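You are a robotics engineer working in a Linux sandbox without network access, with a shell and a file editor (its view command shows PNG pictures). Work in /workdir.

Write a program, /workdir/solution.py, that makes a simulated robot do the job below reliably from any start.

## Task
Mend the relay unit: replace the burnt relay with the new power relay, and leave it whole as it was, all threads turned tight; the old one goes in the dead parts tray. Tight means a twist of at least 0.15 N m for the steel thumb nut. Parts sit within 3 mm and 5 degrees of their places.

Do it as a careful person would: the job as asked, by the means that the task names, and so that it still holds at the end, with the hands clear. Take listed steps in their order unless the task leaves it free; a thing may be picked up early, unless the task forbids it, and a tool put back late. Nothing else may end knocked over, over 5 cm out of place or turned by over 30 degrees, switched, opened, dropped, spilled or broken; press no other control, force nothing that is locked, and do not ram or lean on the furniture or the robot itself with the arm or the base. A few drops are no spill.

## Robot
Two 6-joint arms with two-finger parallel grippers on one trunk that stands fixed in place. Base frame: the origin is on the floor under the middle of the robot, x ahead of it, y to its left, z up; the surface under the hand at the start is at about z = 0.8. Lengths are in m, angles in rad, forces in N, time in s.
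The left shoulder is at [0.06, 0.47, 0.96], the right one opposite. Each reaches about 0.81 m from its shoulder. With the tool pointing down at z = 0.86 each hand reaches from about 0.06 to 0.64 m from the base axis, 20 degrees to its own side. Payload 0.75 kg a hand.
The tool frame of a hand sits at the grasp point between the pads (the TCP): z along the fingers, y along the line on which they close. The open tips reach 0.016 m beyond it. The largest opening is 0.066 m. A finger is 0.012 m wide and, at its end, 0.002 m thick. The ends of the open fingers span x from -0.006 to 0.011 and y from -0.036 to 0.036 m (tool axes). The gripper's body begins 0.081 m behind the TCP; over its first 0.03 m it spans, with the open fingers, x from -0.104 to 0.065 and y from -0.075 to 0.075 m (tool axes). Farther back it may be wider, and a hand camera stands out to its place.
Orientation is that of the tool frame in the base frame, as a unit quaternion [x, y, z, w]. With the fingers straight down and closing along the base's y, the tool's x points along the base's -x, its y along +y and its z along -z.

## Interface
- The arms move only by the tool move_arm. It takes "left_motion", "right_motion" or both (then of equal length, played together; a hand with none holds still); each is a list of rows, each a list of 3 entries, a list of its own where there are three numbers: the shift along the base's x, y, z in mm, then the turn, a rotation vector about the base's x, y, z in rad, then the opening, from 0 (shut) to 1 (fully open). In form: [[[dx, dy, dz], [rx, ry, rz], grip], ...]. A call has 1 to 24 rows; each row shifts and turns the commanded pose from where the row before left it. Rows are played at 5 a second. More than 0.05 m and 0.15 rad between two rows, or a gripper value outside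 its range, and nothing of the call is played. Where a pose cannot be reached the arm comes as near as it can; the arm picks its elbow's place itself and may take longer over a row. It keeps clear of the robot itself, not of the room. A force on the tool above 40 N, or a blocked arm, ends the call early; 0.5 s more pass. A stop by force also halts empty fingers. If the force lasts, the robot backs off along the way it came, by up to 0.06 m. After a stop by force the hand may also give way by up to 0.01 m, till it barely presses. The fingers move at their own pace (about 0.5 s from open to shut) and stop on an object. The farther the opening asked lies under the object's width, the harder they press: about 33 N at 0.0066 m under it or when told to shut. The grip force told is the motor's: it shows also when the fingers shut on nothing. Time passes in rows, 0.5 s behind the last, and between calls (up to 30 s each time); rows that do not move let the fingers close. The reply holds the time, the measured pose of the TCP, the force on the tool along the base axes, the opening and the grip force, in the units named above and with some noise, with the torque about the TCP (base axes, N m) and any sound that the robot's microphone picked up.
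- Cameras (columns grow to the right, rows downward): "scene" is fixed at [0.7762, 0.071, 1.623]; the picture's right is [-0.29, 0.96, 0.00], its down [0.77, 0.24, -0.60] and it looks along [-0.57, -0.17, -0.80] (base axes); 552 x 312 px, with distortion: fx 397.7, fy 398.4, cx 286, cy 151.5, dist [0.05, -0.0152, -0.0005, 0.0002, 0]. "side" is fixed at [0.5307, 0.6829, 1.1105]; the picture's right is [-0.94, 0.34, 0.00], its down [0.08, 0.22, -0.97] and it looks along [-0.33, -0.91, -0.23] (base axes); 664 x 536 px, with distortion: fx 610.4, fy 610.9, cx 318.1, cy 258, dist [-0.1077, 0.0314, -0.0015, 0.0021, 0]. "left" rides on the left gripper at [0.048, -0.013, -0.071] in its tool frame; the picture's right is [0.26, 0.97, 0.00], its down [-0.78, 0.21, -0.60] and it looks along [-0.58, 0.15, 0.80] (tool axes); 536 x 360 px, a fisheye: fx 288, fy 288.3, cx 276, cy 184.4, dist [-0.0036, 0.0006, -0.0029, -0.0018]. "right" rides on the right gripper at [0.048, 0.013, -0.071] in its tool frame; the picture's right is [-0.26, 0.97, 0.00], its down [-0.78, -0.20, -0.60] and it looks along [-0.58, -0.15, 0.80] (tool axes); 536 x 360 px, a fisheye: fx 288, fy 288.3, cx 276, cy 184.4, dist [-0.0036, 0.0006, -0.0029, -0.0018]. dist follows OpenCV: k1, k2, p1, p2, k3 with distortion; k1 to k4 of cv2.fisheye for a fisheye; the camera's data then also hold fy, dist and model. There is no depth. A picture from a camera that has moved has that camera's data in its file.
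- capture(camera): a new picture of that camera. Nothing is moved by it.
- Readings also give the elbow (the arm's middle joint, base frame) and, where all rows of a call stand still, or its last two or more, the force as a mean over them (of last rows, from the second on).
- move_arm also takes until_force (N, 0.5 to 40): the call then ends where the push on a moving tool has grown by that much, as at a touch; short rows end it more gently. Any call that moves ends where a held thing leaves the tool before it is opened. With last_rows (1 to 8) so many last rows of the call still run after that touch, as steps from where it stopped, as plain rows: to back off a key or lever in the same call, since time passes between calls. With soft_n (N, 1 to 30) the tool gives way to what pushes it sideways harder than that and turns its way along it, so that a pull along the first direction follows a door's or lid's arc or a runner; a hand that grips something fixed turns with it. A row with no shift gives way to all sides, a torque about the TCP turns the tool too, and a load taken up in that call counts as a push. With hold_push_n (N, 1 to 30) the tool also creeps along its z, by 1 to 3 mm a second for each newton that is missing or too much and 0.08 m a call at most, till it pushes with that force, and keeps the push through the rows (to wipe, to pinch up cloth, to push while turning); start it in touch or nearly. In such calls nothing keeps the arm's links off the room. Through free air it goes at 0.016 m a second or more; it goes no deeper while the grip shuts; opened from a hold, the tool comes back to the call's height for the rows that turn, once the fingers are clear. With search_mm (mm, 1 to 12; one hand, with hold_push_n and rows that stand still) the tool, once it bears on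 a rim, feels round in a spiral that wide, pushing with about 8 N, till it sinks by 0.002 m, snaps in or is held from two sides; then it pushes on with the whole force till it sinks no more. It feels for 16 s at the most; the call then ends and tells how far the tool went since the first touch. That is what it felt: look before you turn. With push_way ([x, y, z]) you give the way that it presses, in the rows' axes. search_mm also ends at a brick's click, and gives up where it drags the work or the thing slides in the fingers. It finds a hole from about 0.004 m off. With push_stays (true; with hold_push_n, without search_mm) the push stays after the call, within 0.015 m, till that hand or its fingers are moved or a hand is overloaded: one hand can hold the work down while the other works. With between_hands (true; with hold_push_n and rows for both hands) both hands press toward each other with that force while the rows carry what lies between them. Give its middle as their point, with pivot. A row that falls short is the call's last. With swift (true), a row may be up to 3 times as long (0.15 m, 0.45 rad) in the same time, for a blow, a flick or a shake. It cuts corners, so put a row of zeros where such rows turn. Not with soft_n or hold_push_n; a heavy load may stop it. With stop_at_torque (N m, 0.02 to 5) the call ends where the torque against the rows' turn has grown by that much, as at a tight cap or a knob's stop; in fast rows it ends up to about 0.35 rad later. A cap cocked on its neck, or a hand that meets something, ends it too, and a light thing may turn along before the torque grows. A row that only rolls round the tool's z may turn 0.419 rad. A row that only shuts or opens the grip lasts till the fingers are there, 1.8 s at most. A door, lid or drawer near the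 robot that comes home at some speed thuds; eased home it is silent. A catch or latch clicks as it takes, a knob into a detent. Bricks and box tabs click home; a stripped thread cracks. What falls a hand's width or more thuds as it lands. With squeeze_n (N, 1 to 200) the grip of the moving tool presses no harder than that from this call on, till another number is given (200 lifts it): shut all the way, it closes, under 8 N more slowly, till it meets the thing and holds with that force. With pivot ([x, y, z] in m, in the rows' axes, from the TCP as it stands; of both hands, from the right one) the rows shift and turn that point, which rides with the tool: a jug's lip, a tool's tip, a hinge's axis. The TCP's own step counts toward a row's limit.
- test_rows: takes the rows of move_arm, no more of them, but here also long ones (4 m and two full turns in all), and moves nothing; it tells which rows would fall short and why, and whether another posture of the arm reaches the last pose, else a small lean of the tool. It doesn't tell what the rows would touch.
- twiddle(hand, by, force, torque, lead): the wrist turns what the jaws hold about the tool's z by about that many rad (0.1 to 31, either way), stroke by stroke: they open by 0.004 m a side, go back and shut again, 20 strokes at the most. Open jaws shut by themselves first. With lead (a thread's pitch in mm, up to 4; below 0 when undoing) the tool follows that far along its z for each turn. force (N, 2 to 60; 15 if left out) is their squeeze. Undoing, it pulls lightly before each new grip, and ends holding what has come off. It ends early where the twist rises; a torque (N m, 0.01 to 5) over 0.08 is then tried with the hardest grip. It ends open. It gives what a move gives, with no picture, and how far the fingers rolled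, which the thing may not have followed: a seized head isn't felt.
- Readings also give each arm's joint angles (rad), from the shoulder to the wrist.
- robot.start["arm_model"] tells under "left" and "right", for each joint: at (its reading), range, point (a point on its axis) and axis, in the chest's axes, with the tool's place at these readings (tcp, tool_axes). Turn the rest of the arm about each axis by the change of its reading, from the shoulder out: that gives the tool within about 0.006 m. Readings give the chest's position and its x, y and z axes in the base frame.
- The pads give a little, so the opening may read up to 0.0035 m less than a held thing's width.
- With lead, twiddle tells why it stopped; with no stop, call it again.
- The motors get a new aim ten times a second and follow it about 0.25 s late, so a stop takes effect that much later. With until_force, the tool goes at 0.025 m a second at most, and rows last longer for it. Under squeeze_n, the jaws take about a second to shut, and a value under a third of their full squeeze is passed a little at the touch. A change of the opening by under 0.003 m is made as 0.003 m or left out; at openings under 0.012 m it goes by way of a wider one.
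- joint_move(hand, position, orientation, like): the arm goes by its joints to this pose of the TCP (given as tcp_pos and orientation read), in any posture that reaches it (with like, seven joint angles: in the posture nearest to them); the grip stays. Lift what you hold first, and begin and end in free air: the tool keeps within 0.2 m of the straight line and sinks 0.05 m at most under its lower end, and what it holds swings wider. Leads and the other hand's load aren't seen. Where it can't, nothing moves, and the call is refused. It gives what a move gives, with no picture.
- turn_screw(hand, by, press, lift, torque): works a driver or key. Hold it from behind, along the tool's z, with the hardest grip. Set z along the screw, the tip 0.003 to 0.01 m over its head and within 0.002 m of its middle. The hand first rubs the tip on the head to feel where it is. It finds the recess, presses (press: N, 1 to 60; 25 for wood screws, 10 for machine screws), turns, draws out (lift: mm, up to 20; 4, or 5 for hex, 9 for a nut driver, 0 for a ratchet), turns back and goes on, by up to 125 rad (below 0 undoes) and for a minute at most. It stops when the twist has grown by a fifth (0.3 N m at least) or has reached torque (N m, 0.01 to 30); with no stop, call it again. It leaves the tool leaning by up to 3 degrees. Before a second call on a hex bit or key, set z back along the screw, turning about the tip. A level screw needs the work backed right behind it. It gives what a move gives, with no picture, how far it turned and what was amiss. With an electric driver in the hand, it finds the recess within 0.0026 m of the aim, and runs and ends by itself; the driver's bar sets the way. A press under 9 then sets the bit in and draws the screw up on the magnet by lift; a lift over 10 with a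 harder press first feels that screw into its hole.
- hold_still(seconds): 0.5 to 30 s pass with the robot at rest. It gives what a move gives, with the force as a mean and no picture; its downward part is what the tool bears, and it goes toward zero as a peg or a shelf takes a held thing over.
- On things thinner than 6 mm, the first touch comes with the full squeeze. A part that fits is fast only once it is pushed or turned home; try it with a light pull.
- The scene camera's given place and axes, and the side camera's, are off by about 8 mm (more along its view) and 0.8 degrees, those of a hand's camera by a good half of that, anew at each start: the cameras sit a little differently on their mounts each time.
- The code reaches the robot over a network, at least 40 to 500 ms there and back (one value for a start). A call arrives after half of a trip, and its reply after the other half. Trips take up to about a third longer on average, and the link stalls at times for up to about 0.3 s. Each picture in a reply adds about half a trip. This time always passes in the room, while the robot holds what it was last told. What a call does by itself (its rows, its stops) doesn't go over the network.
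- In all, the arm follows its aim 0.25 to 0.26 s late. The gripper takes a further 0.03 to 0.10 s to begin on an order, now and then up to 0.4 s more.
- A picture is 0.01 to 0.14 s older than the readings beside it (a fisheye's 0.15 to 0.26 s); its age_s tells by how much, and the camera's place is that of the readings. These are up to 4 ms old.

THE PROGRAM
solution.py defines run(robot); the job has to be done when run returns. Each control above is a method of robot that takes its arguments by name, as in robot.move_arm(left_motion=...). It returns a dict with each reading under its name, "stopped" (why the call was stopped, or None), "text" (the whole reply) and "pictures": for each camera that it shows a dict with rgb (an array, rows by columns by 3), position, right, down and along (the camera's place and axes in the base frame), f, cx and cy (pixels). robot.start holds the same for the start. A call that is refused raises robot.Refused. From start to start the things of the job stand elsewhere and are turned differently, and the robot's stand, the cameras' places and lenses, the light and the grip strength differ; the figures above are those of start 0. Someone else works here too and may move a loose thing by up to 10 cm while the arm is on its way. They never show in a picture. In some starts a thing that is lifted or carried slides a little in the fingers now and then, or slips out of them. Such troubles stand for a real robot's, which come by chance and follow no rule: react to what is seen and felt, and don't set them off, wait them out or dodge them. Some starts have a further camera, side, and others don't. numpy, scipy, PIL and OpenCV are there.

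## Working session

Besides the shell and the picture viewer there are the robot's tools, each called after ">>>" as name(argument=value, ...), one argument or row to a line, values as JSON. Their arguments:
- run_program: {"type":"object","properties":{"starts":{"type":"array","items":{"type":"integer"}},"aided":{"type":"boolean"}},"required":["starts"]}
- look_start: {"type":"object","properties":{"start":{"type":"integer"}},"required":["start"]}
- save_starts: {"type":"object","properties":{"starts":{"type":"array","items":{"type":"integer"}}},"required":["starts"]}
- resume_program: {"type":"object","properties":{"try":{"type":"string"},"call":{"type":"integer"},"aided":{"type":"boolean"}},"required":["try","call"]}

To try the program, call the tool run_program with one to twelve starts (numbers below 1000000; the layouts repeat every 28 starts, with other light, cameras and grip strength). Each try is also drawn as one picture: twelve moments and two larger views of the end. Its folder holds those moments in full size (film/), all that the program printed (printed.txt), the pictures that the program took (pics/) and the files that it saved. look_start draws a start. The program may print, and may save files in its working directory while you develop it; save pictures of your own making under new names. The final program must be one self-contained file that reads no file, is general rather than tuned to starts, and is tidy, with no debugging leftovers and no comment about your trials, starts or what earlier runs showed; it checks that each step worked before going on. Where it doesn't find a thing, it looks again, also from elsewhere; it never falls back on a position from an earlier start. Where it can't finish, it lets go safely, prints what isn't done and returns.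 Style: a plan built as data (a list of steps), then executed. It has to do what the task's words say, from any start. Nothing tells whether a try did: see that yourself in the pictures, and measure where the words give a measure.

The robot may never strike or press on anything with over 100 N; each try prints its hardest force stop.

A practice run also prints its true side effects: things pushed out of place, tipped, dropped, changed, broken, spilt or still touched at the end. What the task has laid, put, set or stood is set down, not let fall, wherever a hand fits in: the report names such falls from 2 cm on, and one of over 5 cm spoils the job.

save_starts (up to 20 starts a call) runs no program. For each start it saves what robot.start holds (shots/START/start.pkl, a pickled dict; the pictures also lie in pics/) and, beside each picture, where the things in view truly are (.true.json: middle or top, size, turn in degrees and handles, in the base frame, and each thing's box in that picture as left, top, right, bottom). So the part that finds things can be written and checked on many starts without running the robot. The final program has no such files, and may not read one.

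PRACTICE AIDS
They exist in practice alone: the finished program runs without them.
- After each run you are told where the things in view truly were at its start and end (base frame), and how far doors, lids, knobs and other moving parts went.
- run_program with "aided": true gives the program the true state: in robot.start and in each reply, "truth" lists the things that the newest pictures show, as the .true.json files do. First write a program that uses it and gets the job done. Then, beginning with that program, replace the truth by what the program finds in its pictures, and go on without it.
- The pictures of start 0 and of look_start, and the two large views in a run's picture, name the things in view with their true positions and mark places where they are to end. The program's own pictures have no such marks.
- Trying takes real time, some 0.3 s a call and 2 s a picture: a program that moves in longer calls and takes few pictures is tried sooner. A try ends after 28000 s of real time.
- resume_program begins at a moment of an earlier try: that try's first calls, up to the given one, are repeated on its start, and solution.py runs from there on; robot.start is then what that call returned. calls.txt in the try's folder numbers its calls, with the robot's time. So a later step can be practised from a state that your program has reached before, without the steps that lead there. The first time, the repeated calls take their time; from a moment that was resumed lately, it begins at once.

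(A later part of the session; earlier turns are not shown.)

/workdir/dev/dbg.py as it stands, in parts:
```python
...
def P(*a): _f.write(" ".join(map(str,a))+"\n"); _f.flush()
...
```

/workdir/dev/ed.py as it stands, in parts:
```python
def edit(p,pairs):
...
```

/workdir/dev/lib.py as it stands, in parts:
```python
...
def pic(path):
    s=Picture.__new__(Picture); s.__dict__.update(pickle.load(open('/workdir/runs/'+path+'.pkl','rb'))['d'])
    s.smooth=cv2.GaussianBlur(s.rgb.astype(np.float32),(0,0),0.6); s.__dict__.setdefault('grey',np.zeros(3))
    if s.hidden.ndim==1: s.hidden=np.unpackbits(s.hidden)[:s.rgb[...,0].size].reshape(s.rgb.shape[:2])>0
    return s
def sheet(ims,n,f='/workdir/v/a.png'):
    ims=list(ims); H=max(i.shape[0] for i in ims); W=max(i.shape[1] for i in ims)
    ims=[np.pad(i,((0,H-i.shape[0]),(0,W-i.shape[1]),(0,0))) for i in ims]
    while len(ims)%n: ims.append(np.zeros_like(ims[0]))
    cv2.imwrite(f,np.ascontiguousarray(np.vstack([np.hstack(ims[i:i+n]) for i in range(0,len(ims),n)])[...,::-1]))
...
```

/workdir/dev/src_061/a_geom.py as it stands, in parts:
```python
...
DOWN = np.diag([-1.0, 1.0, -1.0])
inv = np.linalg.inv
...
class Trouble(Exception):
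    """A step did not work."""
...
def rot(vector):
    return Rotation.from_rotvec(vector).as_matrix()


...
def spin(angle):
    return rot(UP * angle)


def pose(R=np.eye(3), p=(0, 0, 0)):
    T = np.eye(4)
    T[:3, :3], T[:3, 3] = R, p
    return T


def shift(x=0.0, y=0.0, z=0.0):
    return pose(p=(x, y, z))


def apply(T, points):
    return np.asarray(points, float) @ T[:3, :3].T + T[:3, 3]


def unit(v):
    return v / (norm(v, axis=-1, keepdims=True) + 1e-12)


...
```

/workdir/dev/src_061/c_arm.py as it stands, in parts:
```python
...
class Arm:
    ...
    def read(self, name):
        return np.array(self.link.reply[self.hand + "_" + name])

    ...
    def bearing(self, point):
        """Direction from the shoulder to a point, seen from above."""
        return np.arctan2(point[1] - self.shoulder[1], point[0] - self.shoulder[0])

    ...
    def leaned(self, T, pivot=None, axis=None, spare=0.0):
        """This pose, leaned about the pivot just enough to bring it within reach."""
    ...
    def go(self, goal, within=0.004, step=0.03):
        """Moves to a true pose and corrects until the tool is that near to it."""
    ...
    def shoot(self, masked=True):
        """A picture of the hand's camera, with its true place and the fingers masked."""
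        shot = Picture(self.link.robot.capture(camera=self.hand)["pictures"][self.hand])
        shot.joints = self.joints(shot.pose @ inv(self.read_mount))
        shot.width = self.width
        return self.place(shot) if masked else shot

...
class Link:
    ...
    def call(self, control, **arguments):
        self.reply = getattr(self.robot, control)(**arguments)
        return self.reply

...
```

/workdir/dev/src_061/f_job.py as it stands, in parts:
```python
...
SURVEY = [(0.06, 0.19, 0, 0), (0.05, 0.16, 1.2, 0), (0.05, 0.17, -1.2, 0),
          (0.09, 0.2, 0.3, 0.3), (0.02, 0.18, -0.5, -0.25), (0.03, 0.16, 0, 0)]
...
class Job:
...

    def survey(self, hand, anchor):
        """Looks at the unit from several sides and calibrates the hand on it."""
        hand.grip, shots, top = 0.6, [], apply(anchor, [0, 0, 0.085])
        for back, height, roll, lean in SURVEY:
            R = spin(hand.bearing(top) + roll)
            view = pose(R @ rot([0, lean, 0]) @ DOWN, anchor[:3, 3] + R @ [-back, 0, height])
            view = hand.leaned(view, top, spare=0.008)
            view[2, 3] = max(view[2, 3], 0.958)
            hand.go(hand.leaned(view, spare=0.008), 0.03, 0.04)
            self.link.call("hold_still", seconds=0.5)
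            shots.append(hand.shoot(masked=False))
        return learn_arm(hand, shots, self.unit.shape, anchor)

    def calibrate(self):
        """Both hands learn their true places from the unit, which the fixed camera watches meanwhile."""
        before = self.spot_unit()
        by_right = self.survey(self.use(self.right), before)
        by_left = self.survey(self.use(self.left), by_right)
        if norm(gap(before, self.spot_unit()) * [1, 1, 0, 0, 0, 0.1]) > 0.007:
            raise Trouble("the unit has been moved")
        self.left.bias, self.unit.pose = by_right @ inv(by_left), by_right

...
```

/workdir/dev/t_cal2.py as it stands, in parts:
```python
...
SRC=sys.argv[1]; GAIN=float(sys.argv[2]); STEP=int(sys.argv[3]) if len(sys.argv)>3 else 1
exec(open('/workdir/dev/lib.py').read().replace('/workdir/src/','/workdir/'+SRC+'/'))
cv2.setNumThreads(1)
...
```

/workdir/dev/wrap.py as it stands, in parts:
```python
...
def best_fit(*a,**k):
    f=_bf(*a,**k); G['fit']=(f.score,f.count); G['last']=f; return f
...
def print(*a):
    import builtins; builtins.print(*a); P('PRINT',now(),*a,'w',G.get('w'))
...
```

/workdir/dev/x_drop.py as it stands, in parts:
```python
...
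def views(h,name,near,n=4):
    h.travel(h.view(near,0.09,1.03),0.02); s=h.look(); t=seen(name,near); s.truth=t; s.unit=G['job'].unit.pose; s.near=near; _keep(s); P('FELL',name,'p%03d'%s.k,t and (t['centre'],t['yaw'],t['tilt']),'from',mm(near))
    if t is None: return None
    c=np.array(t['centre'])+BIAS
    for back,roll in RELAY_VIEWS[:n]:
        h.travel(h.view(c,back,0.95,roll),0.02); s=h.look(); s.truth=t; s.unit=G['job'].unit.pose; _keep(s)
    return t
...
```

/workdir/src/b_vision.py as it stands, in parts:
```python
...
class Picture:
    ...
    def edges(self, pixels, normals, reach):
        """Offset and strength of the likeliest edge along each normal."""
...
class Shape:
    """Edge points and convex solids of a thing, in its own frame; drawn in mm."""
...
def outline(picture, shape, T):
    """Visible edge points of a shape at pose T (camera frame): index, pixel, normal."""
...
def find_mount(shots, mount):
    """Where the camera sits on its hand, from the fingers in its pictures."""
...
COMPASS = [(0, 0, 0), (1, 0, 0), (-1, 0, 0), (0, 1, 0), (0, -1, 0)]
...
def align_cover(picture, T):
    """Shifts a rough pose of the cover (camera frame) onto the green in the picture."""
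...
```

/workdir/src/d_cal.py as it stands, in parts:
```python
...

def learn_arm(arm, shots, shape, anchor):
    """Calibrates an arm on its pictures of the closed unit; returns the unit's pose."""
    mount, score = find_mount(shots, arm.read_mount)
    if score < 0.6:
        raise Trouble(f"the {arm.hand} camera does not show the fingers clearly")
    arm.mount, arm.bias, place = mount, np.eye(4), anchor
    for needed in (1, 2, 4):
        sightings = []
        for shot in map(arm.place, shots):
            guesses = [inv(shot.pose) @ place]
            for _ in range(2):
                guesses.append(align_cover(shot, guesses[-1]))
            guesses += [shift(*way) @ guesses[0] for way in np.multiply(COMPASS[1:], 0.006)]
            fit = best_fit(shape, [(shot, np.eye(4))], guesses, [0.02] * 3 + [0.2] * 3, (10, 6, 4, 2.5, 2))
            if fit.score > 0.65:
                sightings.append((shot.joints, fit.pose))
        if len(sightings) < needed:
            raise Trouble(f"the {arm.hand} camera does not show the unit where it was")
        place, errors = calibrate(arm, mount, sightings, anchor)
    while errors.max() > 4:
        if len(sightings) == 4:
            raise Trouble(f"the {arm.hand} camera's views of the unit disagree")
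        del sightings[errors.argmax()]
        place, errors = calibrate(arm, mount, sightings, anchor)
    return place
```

View /workdir/v/a.png

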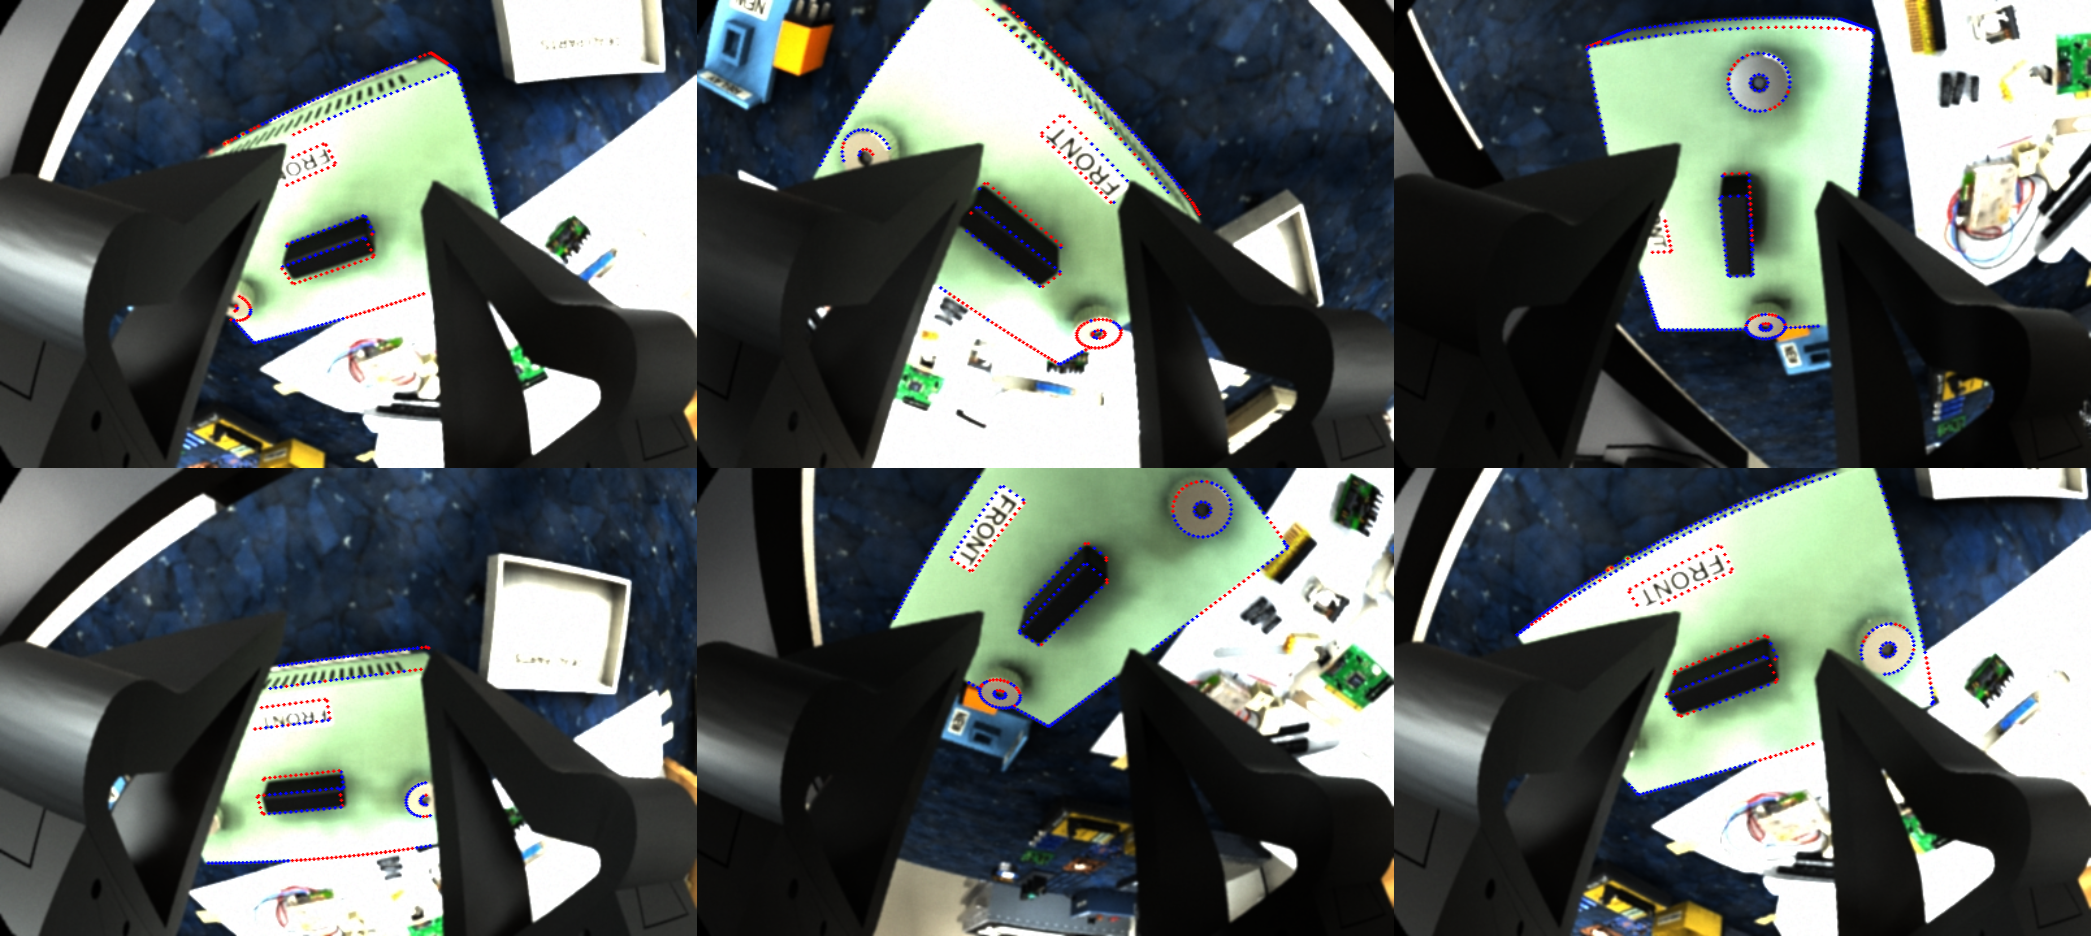

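```bash
cd /workdir; python3 - <<'E'
exec(open('dev/ed.py').read())
s=open('src/d_cal.py').read()
i=s.index('def learn_arm')
s=s[:i]+'''def sight_cover(shot, shape, place):
    """The closed unit's pose in a camera's frame, given its rough place; None if it does not show clearly."""
    guesses = [shift(*way) @ inv(shot.pose) @ place for way in np.multiply(COMPASS, 0.006)]
    guesses.append(align_cover(shot, guesses[0]))
    guesses.append(align_cover(shot, guesses[-1]))
    fit = best_fit(shape, [(shot, np.eye(4))], guesses, [0.02] * 3 + [0.2] * 3, (10, 6, 4, 2.5, 2))
    return fit.pose if fit.score > 0.65 else None


def learn_arm(arm, shots, shape, anchor):
    """Calibrates an arm on its pictures of the closed unit; returns the unit's pose, or None if too few agree."""
    mount, score = find_mount(shots, arm.read_mount)
    if score < 0.6:
        return None
    arm.mount, arm.bias, place = mount, np.eye(4), anchor
    for _ in range(3):
        sightings = [(shot.joints, sight_cover(arm.place(shot), shape, place)) for shot in shots]
        sightings = [sighting for sighting in sightings if sighting[1] is not None]
        if not sightings:
            return None
        place, errors = calibrate(arm, mount, sightings, anchor)
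    while len(sightings) >= 5:
        if errors.max() < 4:
            return place
        del sightings[errors.argmax()]
        place, errors = calibrate(arm, mount, sightings, anchor)
    return None
'''
open('src/d_cal.py','w').write(s)
edit('src/f_job.py',[(('    def survey(self, hand, anchor):','    def calibrate(self):'),'''    def survey(self, hand, anchor):
        """Looks at the unit from several sides and calibrates the hand on it; glare may ask for more views."""
        hand.grip, shots, top = 0.6, [], apply(anchor, [0, 0, 0.085])
        for turn in (0, -0.6, 0.6):
            for back, height, roll, lean in SURVEY:
                R = spin(hand.bearing(top) + turn + roll)
                view = pose(R @ rot([0, lean, 0]) @ DOWN, anchor[:3, 3] + R @ [-back, 0, height])
                view = hand.leaned(view, top, spare=0.008)
                view[2, 3] = max(view[2, 3], 0.958)
                hand.go(hand.leaned(view, spare=0.008), 0.03, 0.04)
                self.link.call("hold_still", seconds=0.5)
                shots.append(hand.shoot(masked=False))
            place = learn_arm(hand, shots, self.unit.shape, anchor)
            if place is not None:
                return place
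        raise Trouble(f"the {hand.hand} camera does not show its fingers and the unit clearly")

''')])
E
grep -n -A22 "def survey" src/f_job.py; cat >> dev/wrap.py <<'E'
_cal=calibrate
def calibrate(arm,mount,s,anchor):
    r=_cal(arm,mount,s,anchor); P('   sightings',arm.hand,len(s),r[1]); return r
E
./mk.sh dev/wrap.py dev/x.py
```

```text
438:    def survey(self, hand, anchor):
439-        """Looks at the unit from several sides and calibrates the hand on it; glare may ask for more views."""
440-        hand.grip, shots, top = 0.6, [], apply(anchor, [0, 0, 0.085])
441-        for turn in (0, -0.6, 0.6):
442-            for back, height, roll, lean in SURVEY:
443-                R = spin(hand.bearing(top) + turn + roll)
444-                view = pose(R @ rot([0, lean, 0]) @ DOWN, anchor[:3, 3] + R @ [-back, 0, height])
445-                view = hand.leaned(view, top, spare=0.008)
446-                view[2, 3] = max(view[2, 3], 0.958)
447-                hand.go(hand.leaned(view, spare=0.008), 0.03, 0.04)
448-                self.link.call("hold_still", seconds=0.5)
449-                shots.append(hand.shoot(masked=False))
450-            place = learn_arm(hand, shots, self.unit.shape, anchor)
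451-            if place is not None:
452-                return place
453-        raise Trouble(f"the {hand.hand} camera does not show its fingers and the unit clearly")
454-
455-    def calibrate(self):
456-        """Both hands learn their true places from the unit, which the fixed camera watches meanwhile."""
457-        before = self.spot_unit()
458-        by_right = self.survey(self.use(self.right), before)
459-        by_left = self.survey(self.use(self.left), by_right)
460-        if norm(gap(before, self.spot_unit()) * [1, 1, 0, 0, 0, 0.1]) > 0.007:
```

>>> run_program(
  starts=[55,6],
  aided=true,
)

```text
start 55: the program ran to its end; ended at 1427 s after 1039 calls; force stops 0; side effects: none; picture: runs/062_start55/film.png
truly, at the start (base frame, m): relay unit middle [0.405, 0.0, 0.849], turned -108.0 degrees; unit cover middle [0.405, 0.0, 0.864], turned -108.0 degrees; power relay middle [0.38, -0.169, 0.814], turned -89.0 degrees; steel thumb nut middle [0.439, 0.063, 0.892], turned -108.0 degrees; steel thumb nut middle [0.394, -0.07, 0.892], turned -108.0 degrees; dead parts tray top [0.406, 0.22, 0.804], turned -117.0 degrees; relay holder middle [0.398, -0.235, 0.814], turned -95.0 degrees; dead parts tray middle [0.406, 0.22, 0.812], turned -117.0 degrees; tin signal modulator middle [0.578, -0.093, 0.813], turned -98.0 degrees; red wire middle [0.581, -0.117, 0.803]; orange wire middle [0.589, -0.116, 0.805]; blue wire middle [0.59, -0.131, 0.804]; 20-pin memory chip marked 006 middle [0.554, 0.0, 0.805], turned -102.0 degrees; black wire middle [0.601, -0.122, 0.807]; 20-pin memory chip marked 005 middle [0.564, -0.001, 0.805], turned -112.0 degrees; black wire middle [0.602, -0.134, 0.808]
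truly, at the end (base frame, m): relay unit middle [0.402, -0.001, 0.849], turned -108.0 degrees; unit cover middle [0.402, -0.001, 0.864], turned -108.0 degrees; power relay middle [0.376, 0.007, 0.855], turned -108.0 degrees; steel thumb nut middle [0.447, 0.397, 0.807], turned -67.0 degrees; steel thumb nut middle [0.393, -0.072, 0.892], turned -95.0 degrees; burnt relay middle [0.406, 0.22, 0.816], turned -127.0 degrees; dead parts tray top [0.406, 0.22, 0.804], turned -117.0 degrees; chip tester test key middle [0.568, 0.512, 0.84], slid to -0.0 (shut 0.0, open 0.002); chip tester power switch middle [0.567, 0.444, 0.845], slid to 0.0 (shut 0.0, open 0.012); chip tray middle [0.55, 0.66, 0.805], turned -90.0 degrees; test socket lid middle [0.613, 0.506, 0.853], turned to -0.0 degrees (shut 0.0, open 105.0); chip tester middle [0.595, 0.47, 0.828], turned -90.0 degrees; cell tester load key middle [0.568, -0.409, 0.828], slid to -0.0 (shut 0.0, open 0.002); cell contact slider middle [0.55, -0.359, 0.839], slid to 0.0 (shut 0.0, open 0.007); solder reel middle [0.545, -0.735, 0.812], turned -82.0 degrees; cell tester middle [0.58, -0.385, 0.821], turned -90.0 degrees
truly, parts that move: chip tester test key slides from 0 (shut) to 2 (open) mm: -0 at the start, -0 to -0 on the way, -0 at the end; chip tester power switch slides from 0 (shut) to 12 (open) mm: 0 at the start, 0 to 0 on the way, 0 at the end; test socket lid turns from 0 (shut) to 105 (open) degrees: -0 at the start, -0 to -0 on the way, -0 at the end; cell contact slider slides from 0 (shut) to 7 (open) mm: 0 at the start, 0 to 0 on the way, 0 at the end; cell tester load key slides from 0 (shut) to 2 (open) mm: -0 at the start, -0 to -0 on the way, -0 at the end; sprung cell contact slides from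 0 (shut) to 4 (open) mm: -0 at the start, -0 to -0 on the way, -0 at the end
Could not put the left nut on: the unit is not where it was.
Could not put the left nut on: the unit is not where it was.
Could not put the left nut on: the unit is not where it was.
Could not put the left nut on: the unit is not where it was.
Could not put the left nut on: the unit is not where it was.
Could not put the left nut on: the unit is not where it was.
Not done: put the left nut on

start 6: the program ran to its end; ended at 1653 s after 1080 calls; force stops 0; side effects: none; picture: runs/062_start6/film.png
truly, at the start (base frame, m): relay unit middle [0.456, -0.169, 0.849], turned -75.0 degrees; unit cover middle [0.456, -0.169, 0.864], turned -75.0 degrees; power relay middle [0.555, -0.331, 0.822], turned -124.0 degrees; steel thumb nut middle [0.45, -0.098, 0.892], turned -75.0 degrees; steel thumb nut middle [0.485, -0.234, 0.892], turned -75.0 degrees; dead parts tray top [0.521, 0.106, 0.804], turned -120.0 degrees; dead parts tray middle [0.521, 0.106, 0.812], turned -120.0 degrees; relay holder middle [0.542, -0.363, 0.814], turned -92.0 degrees
truly, at the end (base frame, m): relay unit middle [0.452, -0.171, 0.849], turned -75.0 degrees; unit cover middle [0.452, -0.172, 0.864], turned -75.0 degrees; power relay middle [0.413, -0.132, 0.855], turned -75.0 degrees; power relay middle [0.425, -0.179, 0.855], turned -75.0 degrees; steel thumb nut middle [0.446, -0.101, 0.892], turned -93.0 degrees; steel thumb nut middle [0.481, -0.236, 0.892], turned -62.0 degrees; burnt relay middle [0.519, 0.113, 0.816], turned -129.0 degrees; dead parts tray top [0.521, 0.106, 0.804], turned -120.0 degrees; relay holder middle [0.542, -0.363, 0.814], turned -92.0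 degrees; cell contact slider middle [0.65, -0.509, 0.839], slid to 0.0 (shut 0.0, open 0.007); sprung cell contact middle [0.658, -0.509, 0.836], slid to -0.0 (shut 0.0, open 0.004); spare memory chip middle [0.624, 0.482, 0.806], turned -90.0 degrees; cell tester load key middle [0.668, -0.559, 0.828], slid to -0.0 (shut 0.0, open 0.002); chip tray middle [0.65, 0.51, 0.805], turned -90.0 degrees; aa battery middle [0.66, -0.627, 0.807], turned 0.0 degrees; spare memory chip middle [0.65, 0.482, 0.806], turned -98.0 degrees
truly, parts that move: cell contact slider slides from 0 (shut) to 7 (open) mm: 0 at the start, 0 to 0 on the way, 0 at the end; sprung cell contact slides from 0 (shut) to 4 (open) mm: -0 at the start, -0 to -0 on the way, -0 at the end; cell tester load key slides from 0 (shut) to 2 (open) mm: -0 at the start, -0 to -0 on the way, -0 at the end; chip tester power switch slides from 0 (shut) to 12 (open) mm: 0 at the start, 0 to 0 on the way, 0 at the end; chip tester test key slides from 0 (shut) to 2 (open) mm: -0 at the start, -0 to -0 on the way, -0 at the end
Done #1080 t1653
```

```bash
cd /workdir; grep -E "sightings|cal " runs/062_start55/log.txt runs/062_start6/log.txt | cut -c1-200; grep -E "STEP|FAIL|PRINT" runs/062_start55/log.txt | cut -c1-170 | head -60; awk '/STEP 14/,/PRINT/' runs/062_start55/log.txt | cut -c1-200
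```

```text
runs/062_start55/log.txt:   sightings right 6 [0.87 1.9  0.72 0.53 0.62 0.43]
runs/062_start55/log.txt:   sightings right 6 [0.97 2.83 0.78 0.51 0.62 0.44]
runs/062_start55/log.txt:   sightings right 6 [0.97 2.83 0.78 0.51 0.62 0.44]
runs/062_start55/log.txt:  cal right [-0.01 -0.03 -0.05  0.96 -0.05  2.42] [402.6 1.7 800.0] -108.4 T[405 0 849 y-108.0 t0] #21 t36
runs/062_start55/log.txt:   sightings left 3 [1.41 1.28 0.8 ]
runs/062_start55/log.txt:   sightings left 3 [1.24 1.21 0.7 ]
runs/062_start55/log.txt:   sightings left 3 [1.28 1.12 0.71]
runs/062_start55/log.txt:   sightings left 9 [0.5  1.14 1.43 3.38 0.53 3.45 1.59 0.5  0.65]
runs/062_start55/log.txt:   sightings left 10 [1.45 0.49 1.31 1.79 3.57 0.38 3.49 1.41 0.44 0.85]
runs/062_start55/log.txt:   sightings left 10 [1.46 0.49 1.58 1.73 3.61 0.39 3.51 1.64 0.44 0.89]
runs/062_start55/log.txt:  cal left [-0.07  0.04  0.01  1.51  1.68  3.11] [395.9 -2.0 800.0] -108.7 T[405 0 849 y-108.0 t0] #58 t108
runs/062_start6/log.txt:   sightings right 6 [0.34 0.84 0.78 0.49 0.7  0.67]
runs/062_start6/log.txt:   sightings right 6 [0.34 0.83 0.78 0.48 0.69 0.66]
runs/062_start6/log.txt:   sightings right 6 [0.34 0.83 0.78 0.48 0.69 0.66]
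runs/062_start6/log.txt:  cal right [ 0.04  0.08  0.08 -1.56  0.95  1.86] [454.9 -173.7 800.0] -75.8 T[456 -169 849 y-75.0 t0] #21 t38
runs/062_start6/log.txt:   sightings left 5 [1.11 0.79 1.21 0.47 0.43]
runs/062_start6/log.txt:   sightings left 6 [0.91 0.98 0.71 1.9  0.98 0.62]
runs/062_start6/log.txt:   sightings left 6 [0.88 0.99 0.72 2.04 0.87 0.56]
runs/062_start6/log.txt:  cal left [ 0.25  0.05  0.05 -4.65  0.09  1.27] [468.7 -156.1 800.0] -74.0 T[456 -169 849 y-75.0 t0] #40 t80
STEP 0 find the unit and calibrate the hands #0 t0
STEP 1 map the bench #60 t125
STEP 2 stand the new relay up #103 t192
STEP 3 choose places for the parts #193 t326
STEP 4 take off the left nut #193 t326
   see p045 relay unit FAIL 0.64/117 d [0.3 -0.5 -0.1 -2.8 -2.5 1.5] at [402.6 1.0 799.9] -108.4 T[405 0 849 y-108.0 t0]
STEP 5 take off the right nut #314 t496
STEP 6 take off the cover #422 t649
STEP 7 find the burnt relay #467 t707
STEP 8 pull out the burnt relay #473 t718
STEP 9 lay the burnt relay in the tray #509 t762
STEP 10 plug in the new relay #541 t813
STEP 11 put the cover on #652 t952
STEP 12 put the right nut on #732 t1044
STEP 13 tighten the right nut #787 t1106
STEP 14 put the left nut on #943 t1319
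   see p122 relay unit FAIL 0.58/71 d [0.4 -0.3 0.1 -1.5 -4.4 -0.7] at [399.9 0.2 800.9] -107.7 T[402 -1 849 y-108.0 t0]
PRINT #972 t1356 Could not put the left nut on: the unit is not where it was. w 0.0221
   see p124 relay unit FAIL 0.58/71 d [0.2 -0.4 -0.2 -2.1 -0.5 -0.3] at [400.1 -0.0 801.0] -107.7 T[402 -1 849 y-108.0 t0]
PRINT #981 t1364 Could not put the left nut on: the unit is not where it was. w 0.0221
   see p126 relay unit FAIL 0.58/71 d [0.6 -0.6 -0.3 -2.6 -3.8 -0.0] at [400.0 -0.1 800.7] -107.7 T[402 -1 849 y-108.0 t0]
PRINT #990 t1372 Could not put the left nut on: the unit is not where it was. w 0.0221
   see p128 relay unit FAIL 0.61/76 d [-1.3 -0.4 -1.3 -3.6 16.4 0.4] at [398.6 -0.1 799.7] -107.6 T[402 -1 849 y-108.0 t0]
PRINT #1000 t1382 Could not put the left nut on: the unit is not where it was. w 0.0221
   see p130 relay unit FAIL 0.62/78 d [-1.1 0.7 0.3 12.3 16.3 -2.5] at [398.8 0.0 799.9] -107.6 T[402 -1 849 y-108.0 t0]
PRINT #1013 t1394 Could not put the left nut on: the unit is not where it was. w 0.0221
   see p132 relay unit FAIL 0.60/78 d [0.4 -1.6 -1.4 -16.2 3.2 -5.5] at [400.1 0.1 800.8] -107.7 T[402 -1 849 y-108.0 t0]
PRINT #1021 t1401 Could not put the left nut on: the unit is not where it was. w 0.0221
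PRINT #1039 t1427 Not done: put the left nut on w 0.0221
STEP 14 put the left nut on #943 t1319
   see p118 thumb nut OK 0.86/76 d [-1.3 0.6 0.8 0.7 -0.9 -0.0] at [447.0 401.2 798.3] -10.1 T[449 401 807 y-30.0 t0]
   see p119 thumb nut OK 0.95/84 d [0.5 -0.1 0.0 1.8 0.8 -0.0] at [447.5 401.0 798.4] -10.1 T[449 401 807 y-30.0 t0]
   creep l [-0.3 -0.4 -25.3] True went [-0.8 -0.6 -26.1] F [ 0.5 -0.4  2.3] #957 t1339
  grasp left thumb nut w 0.0221 f 32.7 hold [-0.3 0.3 19.0] moved [-0.1 -0.1 -0.2] #958 t1340
   creep l [0.0 0.0 20.0] True went [0.9 -0.4 20.2] F [-1.2  0.8 -5.3] #961 t1344
   look p120 thumb nut dhold [-0.7 -0.0 0.7 -0.8 11.9 0.0] hold [-1.0 0.2 19.8] fit 0.83/50 T[450 400 828 y-30.0 t2]
   look p121 thumb nut dhold [-0.7 0.1 1.8 4.0 10.2 -0.1] hold [-1.7 0.3 21.6] fit 0.97/59 T[434 63 936 y-67.0 t0]
   see p121 relay unit OK 0.70/115 d [0.5 0.3 0.7 8.3 -9.9 -2.6] at [399.6 0.5 800.7] -107.7 T[402 -1 849 y-108.0 t0]
   look p122 thumb nut dhold [0.6 0.0 -1.1 -6.2 2.4 0.2] hold [-1.1 0.4 20.5] fit 0.92/55 T[433 64 914 y-67.0 t1]
   see p122 relay unit FAIL 0.58/71 d [0.4 -0.3 0.1 -1.5 -4.4 -0.7] at [399.9 0.2 800.9] -107.7 T[402 -1 849 y-108.0 t0]
PRINT #972 t1356 Could not put the left nut on: the unit is not where it was. w 0.0221
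```

```bash
cd /workdir; cat > /tmp/t3.py <<'E'
exec(open('/workdir/dev/lib.py').read())
ims=[]
for k in (45,121,122,128):
    s=pic('062_start55/p%03d'%k); sh=Shape(); sh.points,sh.ways,sh.solids=s.shape
    im=cv2.resize((255*(s.rgb/255.)**2).astype(np.uint8),None,fx=1.8,fy=1.8)
    i,px,n=outline(s,sh,inv(s.pose)@s.fit); off,st=s.edges(px,n,2)
    for u,o,t in zip(px,off,st): cv2.circle(im,tuple(np.round(((u+0.5)*1.8-0.5)*16).astype(int).tolist()),22,(0,0,255) if abs(o)<1 and t>5.6 else (255,0,0),-1,cv2.LINE_AA,4)
    ims.append(im); print(s.rgb.max((0,1)),np.percentile(s.smooth.min(2),[90,95,99]))
sheet(ims,2)
E
python3 /tmp/t3.py; cat runs/0[5-6]*/log.txt | grep "see p" | grep FAIL | awk '{print $3,$4,$5,$6}' | sed 's/FAIL//' | sort | awk '{print}' | head -100 | column -c 200; cat runs/0[5-6]*/log.txt | grep "see p" | grep -c OK
```

```text
[255 255 255] [254.72 254.86 254.99]
[255 255 255] [254.64 254.86 254.97]
[255 255 255] [254.7  254.86 254.99]
[255 255 255] [254.45 254.83 254.97]
4364bash: column: command not found
```

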